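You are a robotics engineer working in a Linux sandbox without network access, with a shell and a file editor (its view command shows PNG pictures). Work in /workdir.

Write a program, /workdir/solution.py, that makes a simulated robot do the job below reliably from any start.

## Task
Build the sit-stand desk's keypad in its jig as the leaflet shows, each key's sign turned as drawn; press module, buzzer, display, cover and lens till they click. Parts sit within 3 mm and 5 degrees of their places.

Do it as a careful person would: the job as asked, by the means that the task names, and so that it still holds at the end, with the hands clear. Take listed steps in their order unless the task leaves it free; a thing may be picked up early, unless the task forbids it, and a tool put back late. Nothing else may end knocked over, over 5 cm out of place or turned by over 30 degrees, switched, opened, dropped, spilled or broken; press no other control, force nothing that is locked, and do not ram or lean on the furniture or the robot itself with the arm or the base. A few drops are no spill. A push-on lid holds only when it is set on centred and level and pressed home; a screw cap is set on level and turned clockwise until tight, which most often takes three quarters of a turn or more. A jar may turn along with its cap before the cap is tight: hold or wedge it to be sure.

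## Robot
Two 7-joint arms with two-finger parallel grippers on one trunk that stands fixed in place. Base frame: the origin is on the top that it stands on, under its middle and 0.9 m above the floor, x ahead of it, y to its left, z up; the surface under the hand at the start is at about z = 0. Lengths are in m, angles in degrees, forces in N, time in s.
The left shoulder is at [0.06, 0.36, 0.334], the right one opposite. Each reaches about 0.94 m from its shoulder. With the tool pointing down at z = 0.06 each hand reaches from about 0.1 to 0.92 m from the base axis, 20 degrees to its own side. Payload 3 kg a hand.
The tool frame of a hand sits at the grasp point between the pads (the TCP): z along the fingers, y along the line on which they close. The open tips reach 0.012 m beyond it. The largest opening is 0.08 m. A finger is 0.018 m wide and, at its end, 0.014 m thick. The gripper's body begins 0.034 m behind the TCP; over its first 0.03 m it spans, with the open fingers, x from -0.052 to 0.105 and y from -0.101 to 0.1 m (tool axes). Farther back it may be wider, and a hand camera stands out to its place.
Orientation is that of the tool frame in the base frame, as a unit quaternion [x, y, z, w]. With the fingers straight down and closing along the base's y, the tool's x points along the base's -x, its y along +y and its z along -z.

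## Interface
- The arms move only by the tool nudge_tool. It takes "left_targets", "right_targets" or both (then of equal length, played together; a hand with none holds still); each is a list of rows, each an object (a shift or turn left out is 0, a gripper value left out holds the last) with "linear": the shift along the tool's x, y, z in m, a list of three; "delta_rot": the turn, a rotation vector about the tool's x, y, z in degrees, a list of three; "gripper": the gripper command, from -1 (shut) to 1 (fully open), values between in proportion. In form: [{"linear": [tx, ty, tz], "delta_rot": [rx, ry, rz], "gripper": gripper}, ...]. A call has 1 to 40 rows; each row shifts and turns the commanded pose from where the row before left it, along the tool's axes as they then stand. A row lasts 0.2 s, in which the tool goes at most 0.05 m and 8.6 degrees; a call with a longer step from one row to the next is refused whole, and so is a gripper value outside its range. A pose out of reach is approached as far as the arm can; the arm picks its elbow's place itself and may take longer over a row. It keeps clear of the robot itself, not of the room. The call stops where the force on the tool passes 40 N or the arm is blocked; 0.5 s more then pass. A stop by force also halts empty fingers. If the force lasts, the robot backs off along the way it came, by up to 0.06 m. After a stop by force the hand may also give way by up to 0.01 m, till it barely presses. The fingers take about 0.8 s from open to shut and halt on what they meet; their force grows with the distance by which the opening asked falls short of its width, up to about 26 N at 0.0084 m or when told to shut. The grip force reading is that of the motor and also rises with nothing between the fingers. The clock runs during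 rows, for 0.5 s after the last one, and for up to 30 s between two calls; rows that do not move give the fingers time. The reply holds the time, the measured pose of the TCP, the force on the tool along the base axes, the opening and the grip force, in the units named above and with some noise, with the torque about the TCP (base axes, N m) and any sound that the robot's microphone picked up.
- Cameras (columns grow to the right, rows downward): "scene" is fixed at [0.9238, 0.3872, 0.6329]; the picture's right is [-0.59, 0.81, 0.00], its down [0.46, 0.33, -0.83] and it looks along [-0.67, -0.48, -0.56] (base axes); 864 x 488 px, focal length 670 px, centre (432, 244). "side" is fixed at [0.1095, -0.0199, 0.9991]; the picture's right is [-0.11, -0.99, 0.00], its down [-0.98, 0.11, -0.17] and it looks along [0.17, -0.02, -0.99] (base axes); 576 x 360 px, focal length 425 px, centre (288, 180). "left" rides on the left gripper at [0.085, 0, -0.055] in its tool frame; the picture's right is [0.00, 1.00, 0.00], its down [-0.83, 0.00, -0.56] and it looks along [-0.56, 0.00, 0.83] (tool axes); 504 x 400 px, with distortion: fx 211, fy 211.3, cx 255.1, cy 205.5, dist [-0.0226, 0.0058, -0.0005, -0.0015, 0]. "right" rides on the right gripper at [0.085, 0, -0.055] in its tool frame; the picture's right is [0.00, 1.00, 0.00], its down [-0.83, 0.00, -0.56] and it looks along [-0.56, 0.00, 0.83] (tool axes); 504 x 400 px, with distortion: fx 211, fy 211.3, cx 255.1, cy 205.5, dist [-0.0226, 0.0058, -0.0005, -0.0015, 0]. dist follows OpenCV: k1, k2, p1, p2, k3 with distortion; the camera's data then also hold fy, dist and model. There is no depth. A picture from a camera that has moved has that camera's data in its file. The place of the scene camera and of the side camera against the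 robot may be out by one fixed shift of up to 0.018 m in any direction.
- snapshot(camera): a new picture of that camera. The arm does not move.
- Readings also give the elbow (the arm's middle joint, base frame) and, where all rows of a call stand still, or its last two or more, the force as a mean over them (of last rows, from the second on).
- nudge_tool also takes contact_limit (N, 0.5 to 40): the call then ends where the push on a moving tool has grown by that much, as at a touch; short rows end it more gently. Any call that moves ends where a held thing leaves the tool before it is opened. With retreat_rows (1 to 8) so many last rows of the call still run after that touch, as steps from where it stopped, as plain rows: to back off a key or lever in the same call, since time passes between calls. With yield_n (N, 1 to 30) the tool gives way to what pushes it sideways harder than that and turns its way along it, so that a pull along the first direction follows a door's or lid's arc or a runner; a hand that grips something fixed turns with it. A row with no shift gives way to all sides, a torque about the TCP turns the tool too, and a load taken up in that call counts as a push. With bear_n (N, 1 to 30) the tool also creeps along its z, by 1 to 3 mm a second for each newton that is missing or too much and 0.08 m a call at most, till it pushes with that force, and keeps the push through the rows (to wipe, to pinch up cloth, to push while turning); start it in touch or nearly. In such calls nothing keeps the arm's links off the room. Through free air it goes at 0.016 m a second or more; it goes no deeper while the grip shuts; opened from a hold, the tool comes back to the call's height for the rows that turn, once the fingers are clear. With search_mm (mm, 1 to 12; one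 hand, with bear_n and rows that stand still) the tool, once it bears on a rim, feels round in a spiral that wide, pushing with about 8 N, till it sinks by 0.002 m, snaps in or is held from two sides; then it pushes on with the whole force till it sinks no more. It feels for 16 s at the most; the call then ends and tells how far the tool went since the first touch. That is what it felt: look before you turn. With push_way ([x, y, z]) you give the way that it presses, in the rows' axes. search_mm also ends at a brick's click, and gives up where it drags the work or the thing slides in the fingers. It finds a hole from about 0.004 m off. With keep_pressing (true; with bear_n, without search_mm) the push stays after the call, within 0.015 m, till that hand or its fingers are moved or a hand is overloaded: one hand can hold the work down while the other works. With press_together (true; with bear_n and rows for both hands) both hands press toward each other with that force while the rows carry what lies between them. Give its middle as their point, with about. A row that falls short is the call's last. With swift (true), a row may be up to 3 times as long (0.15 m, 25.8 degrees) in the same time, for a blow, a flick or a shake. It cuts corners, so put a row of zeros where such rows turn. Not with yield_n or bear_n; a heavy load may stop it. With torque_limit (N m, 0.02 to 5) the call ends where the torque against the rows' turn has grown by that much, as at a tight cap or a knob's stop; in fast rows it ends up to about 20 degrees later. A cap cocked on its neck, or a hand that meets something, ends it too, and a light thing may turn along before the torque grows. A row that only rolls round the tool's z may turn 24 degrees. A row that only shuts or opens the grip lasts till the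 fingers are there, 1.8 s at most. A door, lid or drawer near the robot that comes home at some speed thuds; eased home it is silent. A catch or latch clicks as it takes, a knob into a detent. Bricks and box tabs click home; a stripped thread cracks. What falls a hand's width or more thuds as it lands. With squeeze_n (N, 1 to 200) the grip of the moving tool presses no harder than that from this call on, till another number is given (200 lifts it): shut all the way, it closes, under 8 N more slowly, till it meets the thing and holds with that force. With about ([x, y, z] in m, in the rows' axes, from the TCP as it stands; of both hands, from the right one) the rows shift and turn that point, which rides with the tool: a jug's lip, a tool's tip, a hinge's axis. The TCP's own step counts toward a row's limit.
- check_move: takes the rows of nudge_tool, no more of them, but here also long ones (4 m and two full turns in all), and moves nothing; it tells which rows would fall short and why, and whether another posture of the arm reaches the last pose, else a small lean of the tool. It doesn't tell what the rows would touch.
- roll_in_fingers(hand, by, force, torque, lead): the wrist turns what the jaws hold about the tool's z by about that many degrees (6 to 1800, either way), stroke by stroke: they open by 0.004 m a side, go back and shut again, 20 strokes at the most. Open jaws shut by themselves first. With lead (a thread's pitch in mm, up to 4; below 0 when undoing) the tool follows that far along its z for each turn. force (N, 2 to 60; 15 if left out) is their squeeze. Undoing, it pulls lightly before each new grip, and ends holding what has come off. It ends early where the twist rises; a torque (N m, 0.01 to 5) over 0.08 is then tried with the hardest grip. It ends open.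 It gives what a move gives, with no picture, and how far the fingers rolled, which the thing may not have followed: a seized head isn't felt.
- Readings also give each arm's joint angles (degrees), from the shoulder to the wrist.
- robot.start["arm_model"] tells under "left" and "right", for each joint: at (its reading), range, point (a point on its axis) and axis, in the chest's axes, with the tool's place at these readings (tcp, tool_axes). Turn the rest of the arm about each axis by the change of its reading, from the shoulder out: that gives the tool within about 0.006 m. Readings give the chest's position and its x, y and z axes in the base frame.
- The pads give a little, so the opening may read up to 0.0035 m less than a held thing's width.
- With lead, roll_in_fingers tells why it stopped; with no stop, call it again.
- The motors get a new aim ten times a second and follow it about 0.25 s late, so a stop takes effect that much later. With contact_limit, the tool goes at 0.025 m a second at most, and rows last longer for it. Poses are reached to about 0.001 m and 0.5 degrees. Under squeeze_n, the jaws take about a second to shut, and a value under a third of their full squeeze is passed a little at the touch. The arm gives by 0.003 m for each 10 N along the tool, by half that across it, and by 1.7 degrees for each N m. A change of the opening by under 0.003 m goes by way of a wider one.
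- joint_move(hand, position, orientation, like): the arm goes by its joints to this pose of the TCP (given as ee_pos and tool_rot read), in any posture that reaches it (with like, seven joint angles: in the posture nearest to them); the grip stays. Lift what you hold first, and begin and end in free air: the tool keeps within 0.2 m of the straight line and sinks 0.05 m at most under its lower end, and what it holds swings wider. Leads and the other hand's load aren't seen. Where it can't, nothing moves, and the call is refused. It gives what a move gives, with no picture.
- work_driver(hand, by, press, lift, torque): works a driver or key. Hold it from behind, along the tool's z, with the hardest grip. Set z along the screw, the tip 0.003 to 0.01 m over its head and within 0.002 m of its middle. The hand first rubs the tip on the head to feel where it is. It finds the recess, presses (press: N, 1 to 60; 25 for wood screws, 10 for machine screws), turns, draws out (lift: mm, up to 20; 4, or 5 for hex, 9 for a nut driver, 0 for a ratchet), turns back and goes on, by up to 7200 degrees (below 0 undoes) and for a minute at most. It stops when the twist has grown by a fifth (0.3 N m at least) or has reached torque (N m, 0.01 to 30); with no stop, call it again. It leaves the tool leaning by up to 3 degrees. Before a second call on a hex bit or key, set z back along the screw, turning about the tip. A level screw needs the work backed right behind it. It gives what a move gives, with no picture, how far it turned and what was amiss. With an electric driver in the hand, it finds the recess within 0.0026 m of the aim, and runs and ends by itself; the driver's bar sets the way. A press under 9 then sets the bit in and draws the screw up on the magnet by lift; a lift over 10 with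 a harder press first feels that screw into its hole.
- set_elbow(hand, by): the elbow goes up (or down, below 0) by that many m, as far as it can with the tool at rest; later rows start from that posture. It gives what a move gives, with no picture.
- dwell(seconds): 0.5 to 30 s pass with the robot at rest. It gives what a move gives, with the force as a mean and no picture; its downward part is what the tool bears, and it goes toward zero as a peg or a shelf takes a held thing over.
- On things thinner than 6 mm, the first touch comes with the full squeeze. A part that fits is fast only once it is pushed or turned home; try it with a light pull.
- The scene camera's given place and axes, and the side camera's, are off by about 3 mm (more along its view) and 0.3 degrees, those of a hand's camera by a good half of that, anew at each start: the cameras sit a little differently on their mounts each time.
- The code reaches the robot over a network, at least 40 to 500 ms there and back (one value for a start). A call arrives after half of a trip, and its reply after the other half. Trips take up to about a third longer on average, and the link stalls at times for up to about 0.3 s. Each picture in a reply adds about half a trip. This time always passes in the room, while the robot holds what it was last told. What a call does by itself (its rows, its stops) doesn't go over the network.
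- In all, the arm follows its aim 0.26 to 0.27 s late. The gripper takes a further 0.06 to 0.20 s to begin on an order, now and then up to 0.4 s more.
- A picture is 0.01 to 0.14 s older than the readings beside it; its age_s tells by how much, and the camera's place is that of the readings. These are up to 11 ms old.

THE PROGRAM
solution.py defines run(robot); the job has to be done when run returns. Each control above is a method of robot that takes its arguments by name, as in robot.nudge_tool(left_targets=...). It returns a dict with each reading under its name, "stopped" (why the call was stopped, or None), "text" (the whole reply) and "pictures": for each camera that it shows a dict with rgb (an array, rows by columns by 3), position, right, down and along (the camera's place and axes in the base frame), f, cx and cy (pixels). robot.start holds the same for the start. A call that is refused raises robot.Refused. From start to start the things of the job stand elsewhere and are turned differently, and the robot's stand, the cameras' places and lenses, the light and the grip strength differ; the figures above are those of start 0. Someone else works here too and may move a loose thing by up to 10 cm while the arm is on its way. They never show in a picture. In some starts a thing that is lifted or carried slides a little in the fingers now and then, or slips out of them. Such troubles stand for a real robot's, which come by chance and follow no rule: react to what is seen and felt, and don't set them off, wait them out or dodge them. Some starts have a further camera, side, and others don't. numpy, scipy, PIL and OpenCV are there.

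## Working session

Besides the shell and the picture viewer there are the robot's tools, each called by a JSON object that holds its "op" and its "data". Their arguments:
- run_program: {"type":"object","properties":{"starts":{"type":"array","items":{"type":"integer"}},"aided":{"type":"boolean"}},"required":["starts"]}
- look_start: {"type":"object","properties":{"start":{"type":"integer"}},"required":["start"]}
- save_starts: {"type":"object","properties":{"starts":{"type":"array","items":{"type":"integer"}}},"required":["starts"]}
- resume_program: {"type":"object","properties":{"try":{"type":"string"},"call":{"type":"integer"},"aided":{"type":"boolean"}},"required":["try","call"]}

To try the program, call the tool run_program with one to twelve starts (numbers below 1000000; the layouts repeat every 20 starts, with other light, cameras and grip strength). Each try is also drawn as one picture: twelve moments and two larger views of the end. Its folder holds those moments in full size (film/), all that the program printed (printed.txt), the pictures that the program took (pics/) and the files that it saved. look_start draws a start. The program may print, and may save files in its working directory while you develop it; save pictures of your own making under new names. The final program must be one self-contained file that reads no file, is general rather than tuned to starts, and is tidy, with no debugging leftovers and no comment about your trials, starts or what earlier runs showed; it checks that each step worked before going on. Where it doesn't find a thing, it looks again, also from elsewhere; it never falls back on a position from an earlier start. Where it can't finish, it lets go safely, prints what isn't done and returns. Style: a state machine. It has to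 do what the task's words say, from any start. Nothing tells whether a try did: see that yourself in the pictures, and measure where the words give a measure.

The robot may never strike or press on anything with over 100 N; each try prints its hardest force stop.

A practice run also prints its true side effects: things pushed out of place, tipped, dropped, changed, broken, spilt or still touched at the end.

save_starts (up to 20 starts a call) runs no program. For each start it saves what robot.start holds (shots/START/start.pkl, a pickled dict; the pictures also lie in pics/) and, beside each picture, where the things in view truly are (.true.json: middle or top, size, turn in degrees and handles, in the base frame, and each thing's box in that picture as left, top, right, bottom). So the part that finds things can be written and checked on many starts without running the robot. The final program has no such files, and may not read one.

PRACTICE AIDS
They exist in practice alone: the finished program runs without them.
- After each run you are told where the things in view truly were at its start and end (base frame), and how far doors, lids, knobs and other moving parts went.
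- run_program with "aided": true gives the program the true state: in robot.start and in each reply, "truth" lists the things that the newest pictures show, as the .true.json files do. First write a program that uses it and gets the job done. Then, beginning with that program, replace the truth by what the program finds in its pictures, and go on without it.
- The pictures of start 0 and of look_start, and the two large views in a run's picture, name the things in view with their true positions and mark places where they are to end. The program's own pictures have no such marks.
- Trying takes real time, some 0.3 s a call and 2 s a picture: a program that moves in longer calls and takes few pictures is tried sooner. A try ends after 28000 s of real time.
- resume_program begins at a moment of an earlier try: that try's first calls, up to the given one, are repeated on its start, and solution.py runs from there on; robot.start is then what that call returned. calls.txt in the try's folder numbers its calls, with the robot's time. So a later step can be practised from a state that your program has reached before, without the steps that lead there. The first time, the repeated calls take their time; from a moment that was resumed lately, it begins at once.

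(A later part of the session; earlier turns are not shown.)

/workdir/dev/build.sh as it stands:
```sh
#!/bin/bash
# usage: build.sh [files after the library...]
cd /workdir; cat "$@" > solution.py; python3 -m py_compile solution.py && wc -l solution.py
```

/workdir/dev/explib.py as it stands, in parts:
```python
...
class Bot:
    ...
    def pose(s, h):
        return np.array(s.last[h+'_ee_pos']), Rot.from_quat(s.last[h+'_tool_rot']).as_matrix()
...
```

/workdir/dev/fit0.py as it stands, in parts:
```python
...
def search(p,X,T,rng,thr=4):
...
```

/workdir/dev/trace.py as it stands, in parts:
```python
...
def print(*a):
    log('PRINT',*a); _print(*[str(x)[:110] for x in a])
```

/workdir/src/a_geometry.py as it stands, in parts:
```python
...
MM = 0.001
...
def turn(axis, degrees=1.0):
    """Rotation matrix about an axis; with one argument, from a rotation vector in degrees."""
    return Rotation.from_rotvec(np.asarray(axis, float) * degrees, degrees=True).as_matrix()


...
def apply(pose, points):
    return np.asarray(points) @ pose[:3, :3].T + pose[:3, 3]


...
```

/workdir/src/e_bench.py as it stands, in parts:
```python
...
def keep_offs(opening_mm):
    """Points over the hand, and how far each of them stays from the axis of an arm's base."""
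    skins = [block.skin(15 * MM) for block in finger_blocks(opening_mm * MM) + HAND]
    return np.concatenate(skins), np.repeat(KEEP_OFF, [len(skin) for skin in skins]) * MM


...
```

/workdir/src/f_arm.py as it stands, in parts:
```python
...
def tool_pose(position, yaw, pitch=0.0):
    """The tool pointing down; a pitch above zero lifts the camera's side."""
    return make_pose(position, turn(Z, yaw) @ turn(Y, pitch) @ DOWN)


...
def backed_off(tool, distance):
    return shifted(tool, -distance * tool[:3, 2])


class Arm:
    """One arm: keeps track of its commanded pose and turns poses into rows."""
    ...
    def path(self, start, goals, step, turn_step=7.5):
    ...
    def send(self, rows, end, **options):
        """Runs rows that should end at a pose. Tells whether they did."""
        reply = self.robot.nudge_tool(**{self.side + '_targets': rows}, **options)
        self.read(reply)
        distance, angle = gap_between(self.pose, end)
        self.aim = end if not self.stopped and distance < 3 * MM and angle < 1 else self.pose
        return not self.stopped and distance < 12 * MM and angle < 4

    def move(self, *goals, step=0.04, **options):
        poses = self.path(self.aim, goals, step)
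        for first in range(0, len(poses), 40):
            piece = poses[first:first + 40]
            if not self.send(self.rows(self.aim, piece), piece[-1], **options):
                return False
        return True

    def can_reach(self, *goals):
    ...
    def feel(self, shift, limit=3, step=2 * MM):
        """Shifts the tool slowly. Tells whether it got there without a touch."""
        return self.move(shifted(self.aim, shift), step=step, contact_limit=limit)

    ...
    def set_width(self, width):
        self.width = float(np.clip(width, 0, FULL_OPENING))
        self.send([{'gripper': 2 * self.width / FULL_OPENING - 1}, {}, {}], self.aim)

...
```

```bash
cd /workdir && cat dev/lib.py; cat dev/q2.py; sed -n 52,66p src/g_plan.py; grep -n "def finger_blocks" -A14 src/*.py; grep -n -E "buzzer" runs/023_start30/log.txt | head -20 | cut -c1-150; grep -n -A12 "PICK.*buzzer" runs/023_start30/log.txt | head -16
```

```text
# offline access to the program's library
import glob as _g, pickle, sys, time
_OFFLINE=True
for _f in sorted(_g.glob('/workdir/src/[a-z]_*.py')):
    pass
_src=''.join(open(f).read() for f in sorted(_g.glob('/workdir/src/[a-z]_*.py')))
open('/tmp/libsrc.py','w').write(_src)
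exec(compile(_src,'/tmp/libsrc.py','exec'))
sys.path.insert(0,'/workdir/dev')
from mont import mont, lab
NAMES={'circuit board':'board','radio module':'module','buzzer':'buzzer','height display':'display','key dome':'dome','key frame':'frame','arrow keycap':'arrow','sit keycap':'sit','stand keycap':'stand','keypad cover':'cover','display lens':'lens'}
def pp(P): return ' '.join('%.2f'%v for v in np.r_[P[:3,3]*1e3,turn_of(P[:3,:3]@turn(Z,-yaw_of(P)))[:2],yaw_of(P)])
def tool_of(r,side): return make_pose(r[side+'_ee_pos'],Rotation.from_quat(r[side+'_tool_rot']).as_matrix())
def draw(view,items,centre=None,half=45,z=5,gain=1.6,blocks=()):
    """items: list of (shape,pose). zoomed crop with the model's edge points"""
    c=view.project(np.array([items[0][1][:3,3] if centre is None else centre]))[0]
    hx,hy=(half,half) if np.isscalar(half) else half
    M=np.array([[z,0,hx*z-z*c[0]],[0,z,hy*z-z*c[1]]],float)
    im=cv2.convertScaleAbs(cv2.warpAffine(view.rgb[:,:,::-1].copy(),M,(int(2*hx*z),int(2*hy*z)),flags=cv2.INTER_CUBIC),alpha=gain)
    for shape,pose in items:
        if shape is None: continue
        p,t=shape.seen_from(apply(inverse(pose),view.eye)); p=apply(pose,p)
        if not len(p): continue
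        sh=view.shows(p,blocks)
        for (u,v),s in zip(view.project(p),sh):
            cv2.circle(im,(int(round((z*u+M[0,2]))),int(round(z*v+M[1,2]))),1,(0,0,255) if s else (255,0,0),-1)
    return im
# plans offline: python3 dev/q2.py 020:37,172,module[,index]
exec(open('/workdir/dev/st.py').read())
def desc(p):
    g=grip_of(p.thing,p.grasp); a=p.arm
    c=apply(inverse(p.grasp)@p.thing.pose,p.thing.kind.body.pose[:3,3])*1e3
    yaw,lean,_=a.wrist(p.grasp); pitch=lean@turn(Z,yaw)@Y
    return '%s %s%s %s c%.1f r%.1f e%.1f cr%.1f yaw%.0f p%.0f o%.0f at%s bite%.1f lay%s'%(a.side[0],p.thing.kind.name[:8],np.round(p.thing.centre[:2]*1e3),'direct' if p.seat is not None else 'bar' if p.bar else 'shift',p.cost,p.risk,a.effort(p.grasp),a.crowding(p.grasp,p.opening),yaw,pitch,p.opening*1e3,np.round(c,1),bite_in(p.thing.kind,g)*1e3,np.round(best_pitch(g)))
if __name__=='__main__':
  for arg in sys.argv[1:]:
    a,n,name,*idx=arg.split(','); b,arms=bench_at(rundir(a),int(n)); pl=Planner(b,arms)
    things=[t for t in b.loose if name in t.kind.name]
    if idx: things=[things[int(i)] for i in idx]
    step=next(s for s in STEPS if s.kind is things[0].kind and s not in b.built)
    print(arg,[np.round(t.centre*1e3) for t in things]); t=time.time(); k=0
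    for i,P in enumerate(pl.plans(step,things)):
        L=list(itertools.islice(P,2))
        for p in L: print('   ',i,'%.0fs'%(time.time()-t),desc(p))
        if L and L[0].seat is None:
            p=L[0]; t1=time.time(); b.loose.remove(p.thing); g=grip_of(p.thing,p.grasp); T=next(pl.layings(p.arm,p.thing,g,width_in(p.thing.kind,g)),None); b.loose.append(p.thing)
            print('        laying',T is not None and pp(T@make_pose(rotation=DOWN)),'%.1fs'%(time.time()-t1))
        k+=bool(L)
        if k>=2 or L and i==0: break
    print('    total %.0fs'%(time.time()-t))
    """How wide a thing is between the pads."""
    points = apply(grip, kind.shape.skin)
    between = (np.abs(points[:, 0]) < PAD) & (points[:, 2] < TIP)
    return 2 * np.abs(points[between, 1]).max(initial=0)


def bite_in(kind, grip):
    """How far inside their rims both pads touch a thing."""
    x, y, z = apply(grip, kind.sides).T
    inside = np.minimum(PAD - np.abs(x), TIP - z)
    return min(inside[y > y.max() - 0.1 * MM].max(), inside[y < y.min() + 0.1 * MM].max())


def best_pitch(grip):
    """The pitch at which the hand lays a held thing down most nearly upright, and the tilt that remains."""
src/c_vision.py:10:def finger_blocks(opening):
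src/c_vision.py-11-    """The two fingers in the tool frame."""
src/c_vision.py-12-    inner = opening / MM / 2
src/c_vision.py-13-    return [Block.of((-wide, wide), (side * (inner + near), side * (inner + far)), span)
src/c_vision.py-14-            for wide, near, far, span in ((9, 0, 14, (-7, 12)), (10, 6, 21, (-18, -3)), (11, 8, 28, (-34, -18)))
src/c_vision.py-15-            for side in (-1, 1)]
src/c_vision.py-16-
src/c_vision.py-17-
src/c_vision.py-18-@dataclass
src/c_vision.py-19-class Mount:
src/c_vision.py-20-    """What is known of one hand camera's errors."""
src/c_vision.py-21-    error: np.ndarray = field(default_factory=lambda: np.zeros(7))      # shift, turn and scale in its own frame
src/c_vision.py-22-    offsets: list = field(default_factory=list)                         # its stated places against the tool's
src/c_vision.py-23-    white: np.ndarray = field(default_factory=lambda: np.ones(3))       # the table's colour in its pictures
src/c_vision.py-24-
23:   found buzzer 156.34 397.25 9.03 -0.00 -0.00 0.00 0.75
87:CHOOSE_GRASP #218 t=291.4 cpu=33 right buzzer
88:   plan left buzzer shift cost 6.6 open 28 grasp 163.47 404.00 24.48 -22.58 53.38 22.93
89:INSPECT #221 t=316.9 cpu=49 left buzzer
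90:   measure buzzer 157.26 397.25 8.96 -0.00 0.00 0.01 0.74 moved 0.9 2
91:CHOOSE_GRASP #229 t=326.1 cpu=49 left buzzer
92:   plan left buzzer shift cost 3.5 open 27 grasp 164.43 403.90 24.46 -22.57 53.42 22.91
93:PICK #230 t=326.1 cpu=66 left buzzer
98:PRINT buzzer: the fingers did not close on it
99:RECOVER #238 t=355.7 cpu=66 left buzzer
100:CHOOSE_GRASP #239 t=357.3 cpu=66 left buzzer
101:RECONSIDER #239 t=357.3 cpu=82 left buzzer
102:PRINT buzzer: there is no way to take it
105:SEARCH #244 t=383.9 cpu=82 left buzzer
106:   found buzzer 153.61 399.87 9.11 0.00 0.00 0.00 0.70
107:CHOOSE_GRASP #253 t=393.9 cpu=82 left buzzer
108:   plan left buzzer shift cost 8.2 open 21 grasp 162.74 403.06 23.89 -21.97 51.52 23.10
109:INSPECT #254 t=393.9 cpu=97 left buzzer
110:   measure buzzer 153.79 399.90 8.98 -0.00 0.00 0.01 0.69 moved 0.2 2
111:CHOOSE_GRASP #262 t=418.9 cpu=98 left buzzer
93:PICK #230 t=326.1 cpu=66 left buzzer
94-   feel True  {'limit': 4, 'step': 0.004} 170.50 406.40 26.70 -22.26 53.18 23.18 [0.2, -0.5, 0.2]
95-   settle [-0.2, -0.2, -0.4] 0.3
96-   feel True  {'limit': 4} 164.60 404.20 24.50 -22.67 53.11 23.06 [0.5, -0.1, 0.0]
97-   closed 0.0
98-PRINT buzzer: the fingers did not close on it
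99-RECOVER #238 t=355.7 cpu=66 left buzzer
100-CHOOSE_GRASP #239 t=357.3 cpu=66 left buzzer
101-RECONSIDER #239 t=357.3 cpu=82 left buzzer
102-PRINT buzzer: there is no way to take it
103-   [243 set_e] left hand out of reach, approached as far as the arm can: row 1
104-   unwound left 190.90 415.20 42.20 -22.62 53.14 22.93 [-133.0, -38.0, 126.0, 158.0, 36.0, 70.0, -30.0] -> 379.90 150.40 299.50 0.23 -0.11 -0.11 [15.0, -28.0, 18.0, 151.0, 10.0, 57.0, 25.0]
105-SEARCH #244 t=383.9 cpu=82 left buzzer
--
113:PICK #263 t=418.9 cpu=114 left buzzer
114-   feel True  {'limit': 4, 'step': 0.004} 167.40 404.50 28.40 -23.07 53.17 23.08 [-0.6, -0.8, -0.9]
```

View /workdir/runs/028_start50/film.png

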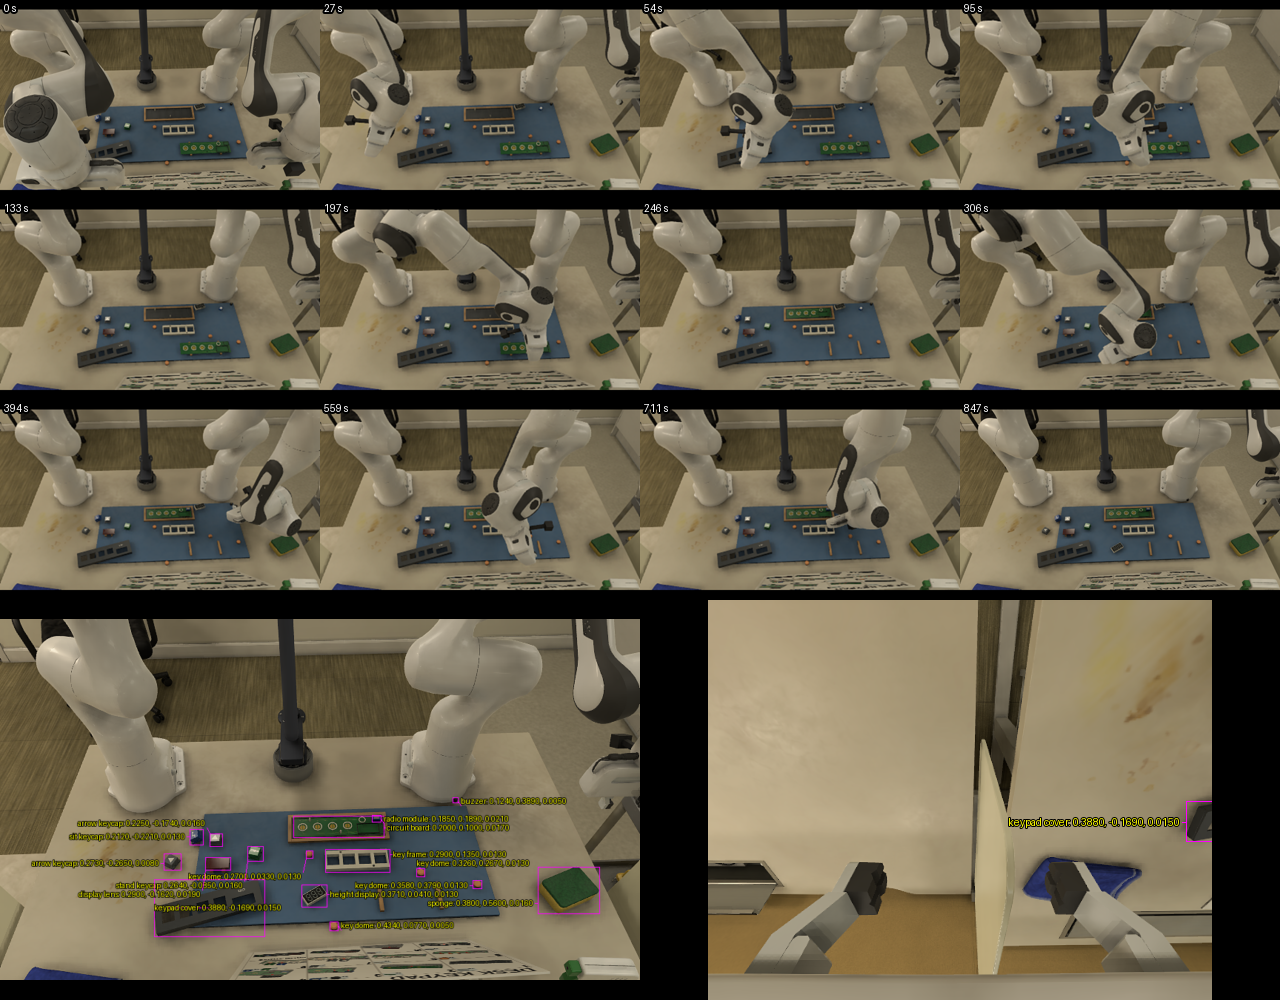

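```bash
cd /workdir && sed -n 108,130p runs/023_start30/log.txt | cut -c1-200; python3 dev/q2.py 028:50,237,buzzer 023:30,262,buzzer; grep -h -B3 -A8 "did not close" runs/02[0348]_start*/log.txt | grep -E "PRINT|closed|feel" | cut -c1-120 | head -30
```

```text
   plan left buzzer shift cost 8.2 open 21 grasp 162.74 403.06 23.89 -21.97 51.52 23.10
INSPECT #254 t=393.9 cpu=97 left buzzer
   measure buzzer 153.79 399.90 8.98 -0.00 0.00 0.01 0.69 moved 0.2 2
CHOOSE_GRASP #262 t=418.9 cpu=98 left buzzer
   plan left buzzer shift cost 6.3 open 21 grasp 162.40 403.67 24.16 -22.81 53.19 23.21
PICK #263 t=418.9 cpu=114 left buzzer
   feel True  {'limit': 4, 'step': 0.004} 167.40 404.50 28.40 -23.07 53.17 23.08 [-0.6, -0.8, -0.9]
   settle [0.1, -0.7, -0.0] 0.2
   feel True  {'limit': 4} 161.60 402.90 23.80 -22.72 53.21 23.34 [-0.6, -0.2, 0.3]
   settle [0.1, 0.4, -0.3] 0.2
   closed 10.6
   [272 nudge] left hand out of reach, approached as far as the arm can: row 3 (row 3: the arm would meet the robot's body; short by 0.004 m and 0.0 degrees)
   feel True  {'limit': 8, 'step': 0.004} 162.60 404.20 29.70 -22.89 53.19 23.21 [-0.7, 0.0, 0.9]
LAY_DOWN #272 t=448.6 cpu=114 left buzzer
   [273 check] left hand would fall short: row 19 (row 19: the arm would meet the robot's body; short by 0.006 m and 3.0 degrees; another posture
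   [275 check] left hand would fall short: row 1, 21 (row 1: the arm would meet the robot's body; short by 0.026 m and 0.0 degrees; another postu
   [276 check] left hand would fall short: row 1, 2, 3, 4, 5, 6, 7, 8, 9 (row 1: the arm would meet the robot's body; short by 0.038 m and 0.0 de
   [277 check] left hand would fall short: row 1, 2, 3, 4, 5, 6, 7, 8, 9, 10, 11, 12, 13, 14, 15, 16, 17, 18, 19, 20, 21 (row 1: the arm would me
   [278 check] left hand would fall short: row 1, 20 (row 1: the arm would meet the robot's body; short by 0.026 m and 0.0 degrees; another postu
   [279 check] left hand would fall short: row 1, 2, 3, 4, 5, 6, 7, 8, 9, 10, 11, 12, 13, 14, 15, 16, 17, 18, 19, 20, 21 (row 1: the arm would me
   [280 check] left hand would fall short: row 1, 2, 3, 4, 5, 6, 7, 8, 9, 10, 11, 12, 13, 14, 15, 16, 17, 18, 19, 20, 21, 22 (row 1: the arm woul
   [282 check] left hand would fall short: row 1 (row 1: the arm would meet the robot's body; short by 0.026 m and 0.0 degrees; another posture o
   [283 check] left hand would fall short: row 1, 2, 3, 4, 5, 6, 7 (row 1: the arm would meet the robot's body; short by 0.038 m and 0.0 degrees;
028:50,237,buzzer [array([157., 397.,  14.])]
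    6 30s l buzzer[157. 397.] shift c5.5 r4.6 e0.3 cr1.6 yaw24 p58 o28 at[-4.3 -4.5 13.4] bite1.8 lay[50.  8.]
        laying 363.52 36.26 26.38 25.00 -43.30 -150.00 0.0s
    total 30s
023:30,262,buzzer [array([154., 400.,  14.])]
    6 21s l buzzer[154. 400.] shift c7.9 r6.9 e0.3 cr4.3 yaw23 p58 o20 at[-4.2 -0.2 13.5] bite1.7 lay[50.  8.]
        laying 363.34 36.15 26.31 25.00 -43.30 -150.00 0.0s
    total 21s
   feel True  {'limit': 4} 164.60 404.20 24.50 -22.67 53.11 23.06 [0.5, -0.1, 0.0]
   closed 0.0
PRINT buzzer: the fingers did not close on it
PRINT buzzer: there is no way to take it
   feel True  {'limit': 4} 447.80 25.00 29.50 -2.41 0.34 0.11 [-0.4, -0.3, -0.5]
   closed 0.8
PRINT key dome: the fingers did not close on it
   feel True  {'limit': 4} 408.70 20.20 31.00 49.14 -0.41 -90.18 [0.4, 1.3, 0.6]
   closed 0.0
PRINT key dome: the fingers did not close on it
   feel True  {'limit': 4} 164.10 405.70 24.50 -23.07 53.36 23.49 [0.0, 0.0, -0.5]
   closed 0.1
PRINT buzzer: the fingers did not close on it
PRINT buzzer: there is no way to take it
```

```bash
cd /workdir && sed -n 20,133p src/a_geometry.py; cat src/c_vision.py | sed -n 24,217p
```

```text
    return v / (np.linalg.norm(v, axis=-1, keepdims=True) + 1e-12)


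def turn(axis, degrees=1.0):
    """Rotation matrix about an axis; with one argument, from a rotation vector in degrees."""
    return Rotation.from_rotvec(np.asarray(axis, float) * degrees, degrees=True).as_matrix()


def turn_of(rotation):
    return Rotation.from_matrix(rotation).as_rotvec(degrees=True)


def wrap(degrees, period=360.0):
    return (degrees + period / 2) % period - period / 2


def angle_between(a, b):
    return float(np.degrees(np.arccos(np.clip(unit(a) @ unit(b), -1, 1))))


def swing(a, b):
    """Rotation vector (degrees) of the shortest turn from direction a to direction b."""
    return unit(np.cross(a, b)) * angle_between(a, b)


def make_pose(position=(0, 0, 0), rotation=None):
    pose = np.eye(4)
    pose[:3, 3] = position
    if rotation is not None:
        pose[:3, :3] = rotation
    return pose


def flat_pose(position, yaw):
    return make_pose(position, turn(Z, yaw))


def inverse(pose):
    return make_pose(-pose[:3, :3].T @ pose[:3, 3], pose[:3, :3].T)


def apply(pose, points):
    return np.asarray(points) @ pose[:3, :3].T + pose[:3, 3]


def shifted(pose, shift):
    return make_pose(pose[:3, 3] + shift, pose[:3, :3])


def yaw_of(pose):
    return float(np.degrees(np.arctan2(pose[1, 0] - pose[0, 1], pose[0, 0] + pose[1, 1])))


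def tilt_of(pose):
    return angle_between(pose[:3, 2], Z)


def gap_between(a, b):
    """Distance and angle between two poses."""
    return (float(np.linalg.norm(a[:3, 3] - b[:3, 3])),
            float(np.linalg.norm(turn_of(a[:3, :3].T @ b[:3, :3]))))


@dataclass
class Block:
    """A solid box, or a cylinder along its z."""
    pose: np.ndarray
    half: np.ndarray
    round: bool = False

    @staticmethod
    def of(x, y, z, round=False):
        """From three (low, high) ranges in mm."""
        ranges = np.sort(np.array([x, y, z], float)) * MM
        return Block(make_pose(ranges.mean(1)), np.ptp(ranges, axis=1) / 2, round)

    def at(self, pose, grow=0.0):
        return Block(pose @ self.pose, self.half + grow, self.round)

    @cached_property
    def bounds(self):
        reach = np.abs(self.pose[:3, :3]) @ self.half
        return self.pose[:3, 3] - reach, self.pose[:3, 3] + reach

    def distance(self, points):
        """Distance from the surface, below zero inside."""
        local = np.abs(apply(inverse(self.pose), points))
        beyond = local - self.half
        if self.round:
            beyond = np.c_[np.hypot(local[:, 0], local[:, 1]) - self.half[0], beyond[:, 2]]
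        return np.linalg.norm(np.maximum(beyond, 0), axis=1) + np.minimum(beyond.max(1), 0)

    def hides(self, points, eye):
        """Which of the points the block hides from the eye."""
        to_local = inverse(self.pose)
        start = apply(to_local, points)
        way = apply(to_local, eye) - start + 1e-12
        a, b = (-self.half - start) / way, (self.half - start) / way
        enter, leave = np.minimum(a, b).max(1), np.maximum(a, b).min(1)
        if self.round:
            length = (way[:, :2] ** 2).sum(1)
            nearest = -(start[:, :2] * way[:, :2]).sum(1) / length
            miss = ((start[:, :2] + nearest[:, None] * way[:, :2]) ** 2).sum(1)
            chord = np.sqrt(np.maximum(self.half[0] ** 2 - miss, 0) / length)
            enter, leave = np.maximum(enter, nearest - chord), np.minimum(leave, nearest + chord)
        return np.maximum(enter, 0) < np.minimum(leave, 1)

    def skin(self, spacing):
        """Points spread over the surface."""
        ticks = [np.linspace(-1, 1, 2 * int(np.ceil(h / spacing)) + 1) for h in self.half]
        grid = np.stack(np.meshgrid(*ticks), -1).reshape(-1, 3)
        grid = grid[(np.abs(grid) > 1 - 1e-9).any(1)]
        if self.round:
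            grid[:, :2] = unit(grid[:, :2]) * np.abs(grid[:, :2]).max(1, keepdims=True)

    def balance(self, views):
        pixels = np.concatenate([view.rgb[:250:5, ::5].reshape(-1, 3) for view in views])
        by_blue = pixels[np.argsort(pixels[:, 2] / (pixels[:, 0] + 1))]
        self.white = np.median(by_blue[len(pixels) // 12:len(pixels) // 3], axis=0)


def likeness(rgb, colour):
    """From 0 to 1: how much white-balanced pixels look like a colour, in shade or with some gloss."""
    rgb = np.maximum(rgb, 0) + 0.02
    hue = np.stack([np.log(rgb[..., 0] / rgb[..., 1]), np.log(rgb[..., 2] / rgb[..., 1])], -1)
    strength = np.hypot(*colour[:2])
    along = np.array(colour[:2]) / strength
    return np.exp(-((hue @ along - strength) / (0.08 + 0.35 * strength)) ** 2
                  - ((hue @ [-along[1], along[0]]) / (0.07 + 0.15 * strength)) ** 2
                  - ((np.log(rgb.mean(-1)) - colour[2]) / 0.8) ** 2)


def grain_of(rgb, faint):
    """Each spot's edge direction as a doubled angle, with a strength that levels off at 1."""
    tone = np.log(np.maximum(rgb, 0) + 0.1).astype(np.float32)
    slope = cv2.Sobel(tone, -1, 1, 0, scale=1 / 8) + 1j * cv2.Sobel(tone, -1, 0, 1, scale=1 / 8)
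    doubled = (slope ** 2).sum(-1)
    doubled /= np.abs(doubled) + faint ** 2
    return np.stack([doubled.real, doubled.imag], -1)


class View:
    """One picture of a hand camera, with the pose of the tool that carried it."""

    def __init__(self, picture, tool, opening, mount):
        self.rgb = cv2.GaussianBlur(np.asarray(picture['rgb'], np.float32), (0, 0), 0.5)
        axes = Rotation.from_matrix(np.c_[picture['right'], picture['down'], picture['along']])
        self.stated = make_pose(picture['position'], axes.as_matrix())
        self.focal = np.array([picture['f'], picture.get('fy', picture['f'])])
        self.centre = np.array([picture['cx'], picture['cy']])
        self.distortion = np.array(picture.get('dist', np.zeros(5)), float)
        self.mount = mount
        mount.offsets.append(self.stated[:3, 3] - (tool @ CAMERA)[:3, 3])
        self.remount()
        self.open = np.zeros(self.rgb.shape[:2], np.uint8)
        self.open[4:-4, 4:-4] = 1
        for block in [*finger_blocks(opening), Block.of((-24, 22), (-102, 102), (-60, -34))]:
            outline = self.project(block.at(self.tool, 1.0 * MM).skin(0.03))
            cv2.fillConvexPoly(self.open, cv2.convexHull(outline.round().astype(np.int32)), 0)

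    def remount(self):
        """Takes over what the mount knows by now."""
        error, nominal = self.mount.error, shifted(self.stated, -np.median(self.mount.offsets, axis=0))
        self.tool = nominal @ inverse(CAMERA)
        self.camera = nominal @ make_pose(error[:3], turn(error[3:6]))
        self.eye = self.camera[:3, 3]
        self.zoom = 1 + error[6]

    @cached_property
    def grain(self):
        return grain_of(self.rgb / self.mount.white, 0.12)

    def project(self, points):
        local = (np.asarray(points) - self.eye) @ self.camera[:3, :3]
        depth = np.maximum(local[..., 2], 1e-3)
        x, y = np.clip(local[..., 0] / depth, -3, 3), np.clip(local[..., 1] / depth, -3, 3)
        k1, k2, p1, p2, k3 = self.distortion
        r2 = np.minimum(x * x + y * y, 3)
        radial = 1 + r2 * (k1 + r2 * (k2 + r2 * k3))
        bent = np.stack([x * radial + 2 * p1 * x * y + p2 * (r2 + 2 * x * x),
                         y * radial + p1 * (r2 + 2 * y * y) + 2 * p2 * x * y], -1)
        return bent * self.focal * self.zoom + self.centre

    def rays(self, pixels):
        plain = (np.asarray(pixels, float).reshape(-1, 1, 2) - self.centre) / (self.focal * self.zoom)
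        ideal = cv2.undistortPoints(plain, np.eye(3), self.distortion)[:, 0]
        return unit(np.c_[ideal, np.ones(len(ideal))] @ self.camera[:3, :3].T)

    def sample(self, pixels):
        pixels = np.asarray(pixels, np.float32)
        return cv2.remap(self.rgb, pixels[..., 0], pixels[..., 1], cv2.INTER_CUBIC, None, cv2.BORDER_REPLICATE)

    def colours(self, points):
        pixels = self.project(points if points.ndim == 3 else points[None])
        return self.sample(pixels).reshape(points.shape) / self.mount.white

    def shows(self, points, blocks=()):
        pixels = np.clip(self.project(points).round().astype(int), 0, np.array(self.open.shape[::-1]) - 1)
        shown = self.open[pixels[..., 1], pixels[..., 0]] > 0
        for block in blocks:
            shown &= ~block.hides(points, self.eye)
        return shown

    def outline(self, shape, pose, blocks):
        """A shape's edge points that show in the picture, their pixels and the way the edges run there."""
        points, tangents = shape.seen_from(apply(inverse(pose), self.eye))
        shown = self.shows(apply(pose, points), blocks)
        pixels = self.project(apply(pose, points[shown]))
        return points[shown], pixels, unit(self.project(apply(pose, (points + 1e-4 * tangents)[shown])) - pixels)

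    def find_edges(self, pixels, along, reach):
        """Looks across each model edge: where the picture's edge lies, its normal and its strength."""
        normals = np.c_[-along[:, 1], along[:, 0]]
        steps = np.arange(-reach - 1, reach + 1.01, 0.25)
        across = pixels[:, None] + normals[:, None] * steps[:, None]
        profile = sum(self.sample(across + k * along[:, None]) for k in (-1, 0, 1)) / 3
        slope = np.linalg.norm(profile[:, 4:] - profile[:, :-4], axis=2)
        before, middle, after = slope[:, :-2], slope[:, 1:-1], slope[:, 2:]
        steps = steps[3:-3]
        peaks = np.where((middle > before) & (middle >= after), middle, 0)
        best = np.arange(len(pixels)), (np.sqrt(peaks) * np.exp(-(steps / reach) ** 2)).argmax(1)
        bend = np.minimum(before[best] - 2 * middle[best] + after[best], -1e-6)
        offsets = steps[best[1]] + 0.25 * np.clip(0.5 * (before[best] - after[best]) / bend, -1, 1)
        return pixels + normals * offsets[:, None], normals, peaks[best]


@dataclass
class Fit:
    pose: np.ndarray
    score: float
    count: int

    @property
    def evidence(self):
        """Grows with each edge point that is found and falls with each one that is missing."""
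        return self.count * (self.score - 0.3)


def slide(shape, start, views, reach, blocks=(), axes=(X, Y)):
    """Tries all shifts along two axes up to a reach, for where the pictures' edges run most like the shape's."""
    centre = apply(start, shape.centre)
    step = min(np.linalg.norm(view.eye - centre) / view.focal[0] for view in views)
    ticks = np.linspace(-reach, reach, 2 * int(reach / step) + 1)
    shifts = np.stack(np.meshgrid(ticks, ticks), -1).reshape(-1, 2) @ axes
    total, count = np.zeros(len(shifts)), 0
    for view in views:
        _, pixels, along = view.outline(shape, start, blocks)
        if len(pixels):
            moved = pixels + (view.project(centre + shifts) - view.project(centre))[:, None]
            doubled = -(along @ [1, 1j]) ** 2
            grain = cv2.remap(view.grain, moved.astype(np.float32), None, cv2.INTER_LINEAR)
            total += grain.reshape(len(shifts), -1) @ np.c_[doubled.real, doubled.imag].ravel()
            count += len(pixels)
    return Fit(shifted(start, shifts[total.argmax()]), total.max() / max(count, 1), count)


def fit_shape(shape, start, views, freedom, reaches=(5, 3, 2, 1.5), blocks=(), axes=np.eye(3), mount=None):
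    """Moves a shape until its edges lie on the pictures' edges.

    freedom holds how far it may plausibly be from start: three shifts (mm) and three turns
    (degrees) along axes. If mount is given, the camera's mount is fitted too.
    The score is the share of the edge points that found a clear edge right under them;
    it is less if those of one direction found none.
    """
    scale = np.r_[np.array(freedom[:3]) * MM, freedom[3:]]
    if mount is not None:
        scale = np.r_[scale, [3 * MM] * 3, [0.3] * 3, 0.002]
        first_error = mount.error
    pivot = apply(start, shape.centre)

    def pose_for(state):
        change = state * scale
        if mount is not None:
            mount.error = first_error + change[6:]
            for view in views:
                view.remount()
        rotation = turn(axes @ change[3:6])
        return make_pose(pivot - rotation @ pivot + axes @ change[:3], rotation) @ start

    def misses(state):
        pose = pose_for(state)
        return np.concatenate([((view.project(apply(pose, points)) - found) * normals).sum(1)
                               for view, points, found, normals in matches])

    state = np.zeros(len(scale))
    for reach in reaches:
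        pose, matches, strengths = pose_for(state), [], []
        for view in views:
            points, pixels, along = view.outline(shape, pose, blocks)
            if len(points):
                found, normals, strength = view.find_edges(pixels, along, reach)
                matches.append((view, points, found, normals))
                strengths.append(strength)
        if not matches:
            return Fit(pose, 0.0, 0)
        trust = np.clip((np.concatenate(strengths) - 2) / 8, 0, 1)
        miss = misses(state)
        slopes = np.stack([(misses(state + step) - miss) / 1e-3 for step in 1e-3 * np.eye(len(state))], 1)
        change = np.zeros(len(state))
        for width in (reach / 2, reach / 3, reach / 4, reach / 4):
            weights = trust / (1 + ((miss + slopes @ change) / width) ** 2) / (2 * width) ** 2
            weighted = slopes.T * weights
            change = -np.linalg.solve(weighted @ slopes + np.eye(len(state)), weighted @ miss + state)
        state = state + change
    found = trust * np.exp(-(misses(state) / 0.8) ** 2)
    ways = (np.concatenate([match[3] for match in matches]) @ [[1, 0.7, 0, -0.7], [0, 0.7, 1, 0.7]]) ** 4
    weakest = ((found @ ways + 1) / (ways.sum(0) + 1)).min()
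    return Fit(pose_for(state), float(min(found.mean(), weakest + 0.25)), len(found))
```

```bash
cd /workdir && cat > dev/x_keep.py <<'E'


def run(robot):
    class R:
        start = robot.start; Refused = robot.Refused
        def __getattr__(s, n):
            def call(**kw):
                r = getattr(robot, n)(**kw); R.last = r
                return r
            return call
    arm = Arm(R(), 'left', [])
    base = np.array([0.06, 0.36, 0.0])
    def say(tag):
        t = [l for l in R.last['text'].split('\n') if 'short' in l or 'stopped' in l]
        print(tag, 'r %.1f z %.1f' % (np.hypot(*(arm.pose[:2, 3] - base[:2])) * 1e3, arm.pose[2, 3] * 1e3), 'o%.0f' % (arm.opening * 1e3), arm.force, (t[0][60:150] if t else ''))
    def at(r, z, yaw=23, pitch=58):
        return tool_pose(base + turn(Z, yaw) @ X * r + Z * z, yaw, pitch)
    arm.move(at(0.3, 0.15))
    for opening, pitch, z, depth in ((0.08, 58, 0.03, 0.104), (0.08, 60, 0.03, 0.100), (0.05, 58, 0.03, 0.107), (0.025, 58, 0.03, 0.104)):
        arm.set_width(opening)
        goal = at(depth, z, pitch=pitch)
        arm.move(backed_off(goal, 0.035)); say('hover %s' % opening)
        print(arm.can_reach(goal))
        arm.feel(goal[:3, 2] * 0.027, limit=4, step=0.004); say(' near')
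        arm.feel(goal[:3, 2] * 0.008, limit=4); say(' at')
        arm.send([{'gripper': -1}], arm.aim, squeeze_n=6); say(' gentle')
        arm.send([{'gripper': -1}, {}], arm.aim, squeeze_n=200); say(' full')
        arm.send([{}] * 3, arm.aim); say(' still')
        arm.feel(-goal[:3, 2] * 0.02, limit=8, step=0.004); say(' back')
        arm.move(backed_off(goal, 0.05)); say(' out')
E
dev/build.sh src/[a-g]_*.py dev/x_keep.py
```

```text
1594 solution.py
```

{"op": "run_program", "data": {"starts": [0], "aided": true}}

```text
start 0: the program ran to its end; ended at 71 s after 41 calls; force stops 0; side effects: none; picture: runs/029_start0/film.png
truly, at the start (base frame, m): circuit board middle [0.43, 0.085, 0.019], turned -90.0 degrees; key dome middle [0.428, -0.05, 0.013], turned -112.0 degrees; key dome middle [0.367, 0.257, 0.013], turned 53.0 degrees; key dome middle [0.262, 0.181, 0.013], turned 91.0 degrees; key dome middle [0.305, 0.059, 0.013], turned -161.0 degrees; key frame middle [0.214, 0.258, 0.013], turned -15.0 degrees; arrow keycap middle [0.327, -0.077, 0.016], turned -171.0 degrees; arrow keycap middle [0.2, -0.346, 0.016], turned -29.0 degrees; sit keycap middle [0.341, -0.143, 0.016], turned 82.0 degrees; stand keycap middle [0.358, -0.005, 0.016], turned 141.0 degrees; radio module middle [0.336, 0.106, 0.013], turned -151.0 degrees; buzzer middle [0.368, 0.151, 0.013], turned -95.0 degrees; height display middle [0.284, 0.107, 0.013], turned -11.0 degrees; keypad cover middle [0.453, -0.18, 0.015], turned 87.0 degrees; display lens middle [0.34, -0.312, 0.019], turned -90.0 degrees; spray bottle trigger middle [0.689, 0.221, 0.225], turned to -0.0 degrees (shut 0.0, open 20.0)
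truly, at the end (base frame, m): circuit board middle [0.43, 0.085, 0.019], turned -90.0 degrees; key dome middle [0.428, -0.05, 0.013], turned -112.0 degrees; key dome middle [0.367, 0.257, 0.013], turned 53.0 degrees; key dome middle [0.262, 0.181, 0.013], turned 91.0 degrees; key dome middle [0.305, 0.059, 0.013], turned -161.0 degrees; key frame middle [0.214, 0.258, 0.013], turned -15.0 degrees; arrow keycap middle [0.327, -0.077, 0.016], turned -171.0 degrees; arrow keycap middle [0.2, -0.346, 0.016], turned -29.0 degrees; sit keycap middle [0.341, -0.143, 0.016], turned 82.0 degrees; stand keycap middle [0.358, -0.005, 0.016], turned 141.0 degrees; radio module middle [0.336, 0.106, 0.013], turned -151.0 degrees; buzzer middle [0.368, 0.151, 0.013], turned -95.0 degrees; height display middle [0.284, 0.107, 0.013], turned -11.0 degrees; keypad cover middle [0.453, -0.18, 0.015], turned 87.0 degrees; display lens middle [0.34, -0.312, 0.019], turned -90.0 degrees; sponge middle [0.43, 0.41, 0.016]
truly, parts that move: spray bottle trigger turns from 0 (shut) to 20 (open) degrees: -0 at the start, -0 to -0 on the way, -0 at the end
hover 0.08 r 132.8 z 51.3 o80 [-0.3 -0.4 -1.2] 
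False
 near r 111.3 z 34.2 o80 [ 0.4 -0.1  0.7] 
 at r 109.1 z 32.8 o80 [-1.1 -0.2 -0.5] 
 gentle r 108.5 z 32.1 o0 [-0.8  0.6  0.4] 
 full r 108.5 z 32.1 o0 [-0.5  0.3  1. ] 
 still r 108.5 z 32.1 o0 [ 0.2  0.4 -0.3] 
 back r 125.3 z 43.1 o0 [ 0.4 -0.8 -1. ] 
 out r 144.2 z 56.3 o0 [ 0.5 -0.4 -0.7] 
hover 0.08 r 127.7 z 47.4 o80 [ 0.2  0.3 -0.3] 
False
 near r 108.7 z 34.5 o80 [0.  0.5 0.6] w 7 (row 7: the arm would meet the robot's body; short by 0.003 m and 0.0 degrees)
 at r 108.9 z 34.5 o80 [-0.1  0.7 -0.1] 
 gentle r 109.4 z 34.0 o16 [  5.5 -11.4  -0.6] 
 full r 109.9 z 34.3 o0 [3.4 0.4 0.4] 
 still r 109.9 z 34.3 o0 [ 3.4  0.1 -0.3] 
 back r 126.2 z 44.2 o0 [-0.1 -0.3  0.5] 
 out r 142.8 z 56.2 o0 [ 0.3  0.9 -0.1] 
hover 0.05 r 136.0 z 49.1 o50 [-0.2  0.6 -0.2] 
False
 near r 113.7 z 34.3 o50 [-0.1  1.   1.3] 
 at r 112.4 z 33.3 o50 [-0.1  0.1  0.5] 
 gentle r 112.5 z 33.7 o0 [-0.7  0.1  0.1] 
 full r 112.5 z 33.7 o0 [-1.   0.  -0.7] 
 still r 112.5 z 33.7 o0 [1.3 0.2 0.5] 
 back r 129.9 z 44.2 o0 [-0.1  0.7 -0.7] 
 out r 149.9 z 56.0 o0 [-0.4  0.3  0.5] 
hover 0.025 r 133.1 z 48.0 o25 [-0.6  0.3  0.6] 
False
 near r 113.5 z 36.3 o25 [ 0.7 -0.4 -0.6] w 7 (row 7: the arm would meet the robot's body; short by 0.004 m and 0.0 degrees)
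 at r 113.6 z 36.3 o25 [ 0.3 -0.1 -0.2] 
 gentle r 113.7 z 36.2 o0 [ 0.2  0.1 -0.3] 
 full r 113.7 z 36.2 o0 [-0.3  0.2  0. ] 
 still r 113.7 z 36.2 o0 [ 0.3 -1.  -0.5] 
 back r 131.2 z 47.8 o0 [-0.7 -0.2  0.2] 
 out r 147.5 z 57.5 o0 [1.2 0.3 0. ]
```

```bash
cd /workdir && cat > dev/x_keep.py <<'E'


def run(robot):
    class R:
        start = robot.start; Refused = robot.Refused
        def __getattr__(s, n):
            def call(**kw):
                r = getattr(robot, n)(**kw); R.last = r
                return r
            return call
    arm = Arm(R(), 'left', [])
    base = np.array([0.06, 0.36, 0.0])
    out = open('log.txt', 'w')
    def at(r, z, yaw=23, pitch=58):
        return tool_pose(base + turn(Z, yaw) @ X * r + Z * z, yaw, pitch)
    def room(pose, opening):
        points, least = keep_offs(round(opening / MM))
        d = np.linalg.norm(apply(pose, points)[:, :2] - base[:2], axis=1) - least
        return 'room %.1f by %.0f' % (d.min() * 1e3, least[d.argmin()] * 1e3)
    arm.move(at(0.3, 0.15))
    for opening in (0.022, 0.011):
        arm.set_width(opening)
        for yaw in (23, -10, -45, 55):
            for pitch, z in ((58, 0.024), (58, 0.036), (50, 0.024), (50, 0.016), (42, 0.024), (65, 0.024)):
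                lead = arm.path(arm.aim, [at(0.124, z, yaw, pitch)], 0.08, 15)
                radii = np.arange(123, 99, -1)
                rows = arm.rows(arm.aim, lead + [at(r * MM, z, yaw, pitch) for r in radii])
                t = robot.check_move(left_targets=rows)['text']
                m = re.search(r'row (\d+)', t) if 'short' in t else None
                k = int(m.group(1)) - 1 - len(lead) if m else len(radii) - 1
                r = radii[max(k, 0)]
                print(opening, yaw, pitch, z, 'first short at', r if k >= 0 else 'lead', room(at(r * MM, z, yaw, pitch), opening), t[t.find('(row'):][:75], file=out)
    arm.set_width(0.022)
    for pitch, z in ((58, 0.025), (50, 0.024), (50, 0.017)):
        arm.move(at(0.135, z + 0.01, pitch=pitch)); arm.move(at(0.12, z, pitch=pitch), step=0.005)
        for r in (114, 112, 110, 108, 106, 104):
            arm.move(at(r * MM, z, pitch=pitch), step=0.002, contact_limit=3)
            print('real', pitch, z, r, '-> r %.1f z %.1f' % (np.hypot(*(arm.pose[:2, 3] - base[:2])) * 1e3, arm.pose[2, 3] * 1e3), room(arm.pose, 0.022), arm.force, arm.stopped[:40], 'short' in R.last['text'], file=out)
            if arm.stopped or 'short' in R.last['text']: break
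    arm.move(at(0.16, 0.06))
    out.close()
E
dev/build.sh src/[a-g]_*.py dev/x_keep.py
```

```text
1605 solution.py
```

{"op": "run_program", "data": {"starts": [0], "aided": true}}

```text
start 0: the program ran to its end; ended at 66 s after 77 calls; force stops 0; side effects: none; picture: runs/030_start0/film.png
truly, at the start (base frame, m): circuit board middle [0.43, 0.085, 0.019], turned -90.0 degrees; key dome middle [0.428, -0.05, 0.013], turned -112.0 degrees; key dome middle [0.367, 0.257, 0.013], turned 53.0 degrees; key dome middle [0.262, 0.181, 0.013], turned 91.0 degrees; key dome middle [0.305, 0.059, 0.013], turned -161.0 degrees; key frame middle [0.214, 0.258, 0.013], turned -15.0 degrees; arrow keycap middle [0.327, -0.077, 0.016], turned -171.0 degrees; arrow keycap middle [0.2, -0.346, 0.016], turned -29.0 degrees; sit keycap middle [0.341, -0.143, 0.016], turned 82.0 degrees; stand keycap middle [0.358, -0.005, 0.016], turned 141.0 degrees; radio module middle [0.336, 0.106, 0.013], turned -151.0 degrees; buzzer middle [0.368, 0.151, 0.013], turned -95.0 degrees; height display middle [0.284, 0.107, 0.013], turned -11.0 degrees; keypad cover middle [0.453, -0.18, 0.015], turned 87.0 degrees; display lens middle [0.34, -0.312, 0.019], turned -90.0 degrees; spray bottle trigger middle [0.689, 0.221, 0.225], turned to -0.0 degrees (shut 0.0, open 20.0)
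truly, at the end (base frame, m): circuit board middle [0.43, 0.085, 0.019], turned -90.0 degrees; key dome middle [0.428, -0.05, 0.013], turned -112.0 degrees; key dome middle [0.367, 0.257, 0.013], turned 53.0 degrees; key dome middle [0.262, 0.181, 0.013], turned 91.0 degrees; key dome middle [0.305, 0.059, 0.013], turned -161.0 degrees; key frame middle [0.214, 0.258, 0.013], turned -15.0 degrees; arrow keycap middle [0.327, -0.077, 0.016], turned -171.0 degrees; arrow keycap middle [0.2, -0.346, 0.016], turned -29.0 degrees; sit keycap middle [0.341, -0.143, 0.016], turned 82.0 degrees; stand keycap middle [0.358, -0.005, 0.016], turned 141.0 degrees; radio module middle [0.336, 0.106, 0.013], turned -151.0 degrees; buzzer middle [0.368, 0.151, 0.013], turned -95.0 degrees; height display middle [0.284, 0.107, 0.013], turned -11.0 degrees; keypad cover middle [0.453, -0.18, 0.015], turned 87.0 degrees; display lens middle [0.34, -0.312, 0.019], turned -90.0 degrees; sponge middle [0.43, 0.41, 0.016]
truly, parts that move: spray bottle trigger turns from 0 (shut) to 20 (open) degrees: -0 at the start, -0 to -0 on the way, -0 at the end
```

```bash
cd /workdir && cat runs/030_start0/log.txt
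```

```text
0.022 23 58 0.024 first short at 104 room -7.3 by 97 (row 23: the arm would meet the robot's body; short by 0.003 m and 0.0 degr
0.022 23 58 0.036 first short at 110 room -1.3 by 97 (row 17: the arm would meet the robot's body; short by 0.004 m and 0.0 degr
0.022 23 50 0.024 first short at 120 room -0.8 by 84 (row 7: the arm would meet the robot's body; short by 0.003 m and 0.0 degre
0.022 23 50 0.016 first short at 120 room -0.8 by 84 (row 7: the arm would meet the robot's body; short by 0.003 m and 0.0 degre
0.022 23 42 0.024 first short at lead room -13.5 by 84 (row 3: the arm would meet the robot's body; short by 0.015 m and 1.0 degre
0.022 23 65 0.024 first short at 100 room -11.0 by 97 h
0.022 -10 58 0.024 first short at 100 room -11.2 by 97 h
0.022 -10 58 0.036 first short at 100 room -11.2 by 97 h
0.022 -10 50 0.024 first short at lead room 2.2 by 84 (row 5: the arm would meet the robot's body; short by 0.007 m and 1.0 degre
0.022 -10 50 0.016 first short at lead room 2.2 by 84 (row 5: the arm would meet the robot's body; short by 0.008 m and 1.0 degre
0.022 -10 42 0.024 first short at lead room -13.5 by 84 (row 5: the arm would meet the robot's body; short by 0.029 m and 4.0 degre
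0.022 -10 65 0.024 first short at 100 room -11.0 by 97 h
0.022 -45 58 0.024 first short at 100 room -11.2 by 97 h
0.022 -45 58 0.036 first short at 100 room -11.2 by 97 h
0.022 -45 50 0.024 first short at lead room 2.2 by 84 (row 8: the arm would meet the robot's body; short by 0.031 m and 7.0 degre
0.022 -45 50 0.016 first short at lead room 2.2 by 84 (row 7: the arm would meet the robot's body; short by 0.004 m and 1.0 degre
0.022 -45 42 0.024 first short at lead room -13.5 by 84 (row 7: joint 4 at its end (1 is at the shoulder); short by 0.012 m and 3.0
0.022 -45 65 0.024 first short at 100 room -11.0 by 97 h
0.022 55 58 0.024 first short at 100 room -11.2 by 97 h
0.022 55 58 0.036 first short at 100 room -11.2 by 97 h
0.022 55 50 0.024 first short at 100 room -20.8 by 84 h
0.022 55 50 0.016 first short at 100 room -20.8 by 84 h
0.022 55 42 0.024 first short at lead room -13.5 by 84 (row 5: the arm would meet the robot's body; short by 0.014 m and 2.0 degre
0.022 55 65 0.024 first short at 100 room -11.0 by 97 h
0.011 23 58 0.024 first short at 104 room -7.8 by 97 (row 23: the arm would meet the robot's body; short by 0.003 m and 0.0 degr
0.011 23 58 0.036 first short at 110 room -1.8 by 97 (row 17: the arm would meet the robot's body; short by 0.004 m and 0.0 degr
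0.011 23 50 0.024 first short at 120 room -0.8 by 84 (row 7: the arm would meet the robot's body; short by 0.003 m and 0.0 degre
0.011 23 50 0.016 first short at 120 room -0.8 by 84 (row 7: the arm would meet the robot's body; short by 0.003 m and 0.0 degre
0.011 23 42 0.024 first short at lead room -13.5 by 84 (row 3: the arm would meet the robot's body; short by 0.015 m and 1.0 degre
0.011 23 65 0.024 first short at 100 room -11.5 by 97 h
0.011 -10 58 0.024 first short at 100 room -11.8 by 97 h
0.011 -10 58 0.036 first short at 100 room -11.8 by 97 h
0.011 -10 50 0.024 first short at lead room 2.2 by 84 (row 5: the arm would meet the robot's body; short by 0.007 m and 1.0 degre
0.011 -10 50 0.016 first short at lead room 2.2 by 84 (row 5: the arm would meet the robot's body; short by 0.008 m and 1.0 degre
0.011 -10 42 0.024 first short at lead room -13.5 by 84 (row 5: the arm would meet the robot's body; short by 0.029 m and 4.0 degre
0.011 -10 65 0.024 first short at 100 room -11.5 by 97 h
0.011 -45 58 0.024 first short at 100 room -11.8 by 97 h
0.011 -45 58 0.036 first short at 100 room -11.8 by 97 h
0.011 -45 50 0.024 first short at lead room 2.2 by 84 (row 8: the arm would meet the robot's body; short by 0.031 m and 7.0 degre
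0.011 -45 50 0.016 first short at lead room 2.2 by 84 (row 7: the arm would meet the robot's body; short by 0.004 m and 1.0 degre
0.011 -45 42 0.024 first short at lead room -13.5 by 84 (row 7: joint 4 at its end (1 is at the shoulder); short by 0.012 m and 3.0
0.011 -45 65 0.024 first short at 100 room -11.5 by 97 h
0.011 55 58 0.024 first short at 100 room -11.8 by 97 h
0.011 55 58 0.036 first short at 100 room -11.8 by 97 h
0.011 55 50 0.024 first short at 100 room -20.8 by 84 h
0.011 55 50 0.016 first short at 100 room -20.8 by 84 h
0.011 55 42 0.024 first short at lead room -13.5 by 84 (row 5: the arm would meet the robot's body; short by 0.014 m and 2.0 degre
0.011 55 65 0.024 first short at 100 room -11.5 by 97 h
real 58 0.025 114 -> r 113.5 z 25.4 room 2.1 by 97 [ 1.   0.8 -0.6]  False
real 58 0.025 112 -> r 112.2 z 25.3 room 0.9 by 97 [-0.3 -0.1 -0.4]  False
real 58 0.025 110 -> r 110.6 z 25.2 room -0.7 by 97 [ 0.7  0.4 -0.8]  False
real 58 0.025 108 -> r 108.2 z 25.1 room -3.1 by 97 [ 0.7  0.6 -0.4]  False
real 58 0.025 106 -> r 108.2 z 25.1 room -3.2 by 97 [ 0.7 -0.7  0.1]  False
real 58 0.025 104 -> r 108.2 z 25.1 room -3.2 by 97 [0.8 0.5 0.2]  False
real 50 0.024 114 -> r 122.7 z 25.4 room 1.8 by 84 [ 0.7 -0.9  0. ]  False
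real 50 0.024 112 -> r 122.7 z 25.4 room 1.8 by 84 [ 0.  -1.4 -0.2]  False
real 50 0.024 110 -> r 122.7 z 25.4 room 1.8 by 84 [-0.6 -0.3  0. ]  False
real 50 0.024 108 -> r 122.7 z 25.4 room 1.8 by 84 [ 0.  -0.2  0.5]  False
real 50 0.024 106 -> r 122.7 z 25.4 room 1.8 by 84 [-0.7  0.9  0.4]  False
real 50 0.024 104 -> r 122.7 z 25.4 room 1.8 by 84 [-0.5  0.5 -0.6]  False
real 50 0.017 114 -> r 122.9 z 19.2 room 1.7 by 84 [-0.6  0.3  0.2]  False
real 50 0.017 112 -> r 122.9 z 19.2 room 1.7 by 84 [ 0.2  0.2 -0.2]  False
real 50 0.017 110 -> r 122.9 z 19.2 room 1.7 by 84 [-0.4  0.9  0. ]  False
real 50 0.017 108 -> r 122.9 z 19.2 room 1.7 by 84 [-0.1 -0.7  0.1]  False
real 50 0.017 106 -> r 122.9 z 19.2 room 1.7 by 84 [0.1 0.2 0.4]  False
real 50 0.017 104 -> r 122.9 z 19.2 room 1.7 by 84 [ 0.2  0.2 -0.3]  False
```

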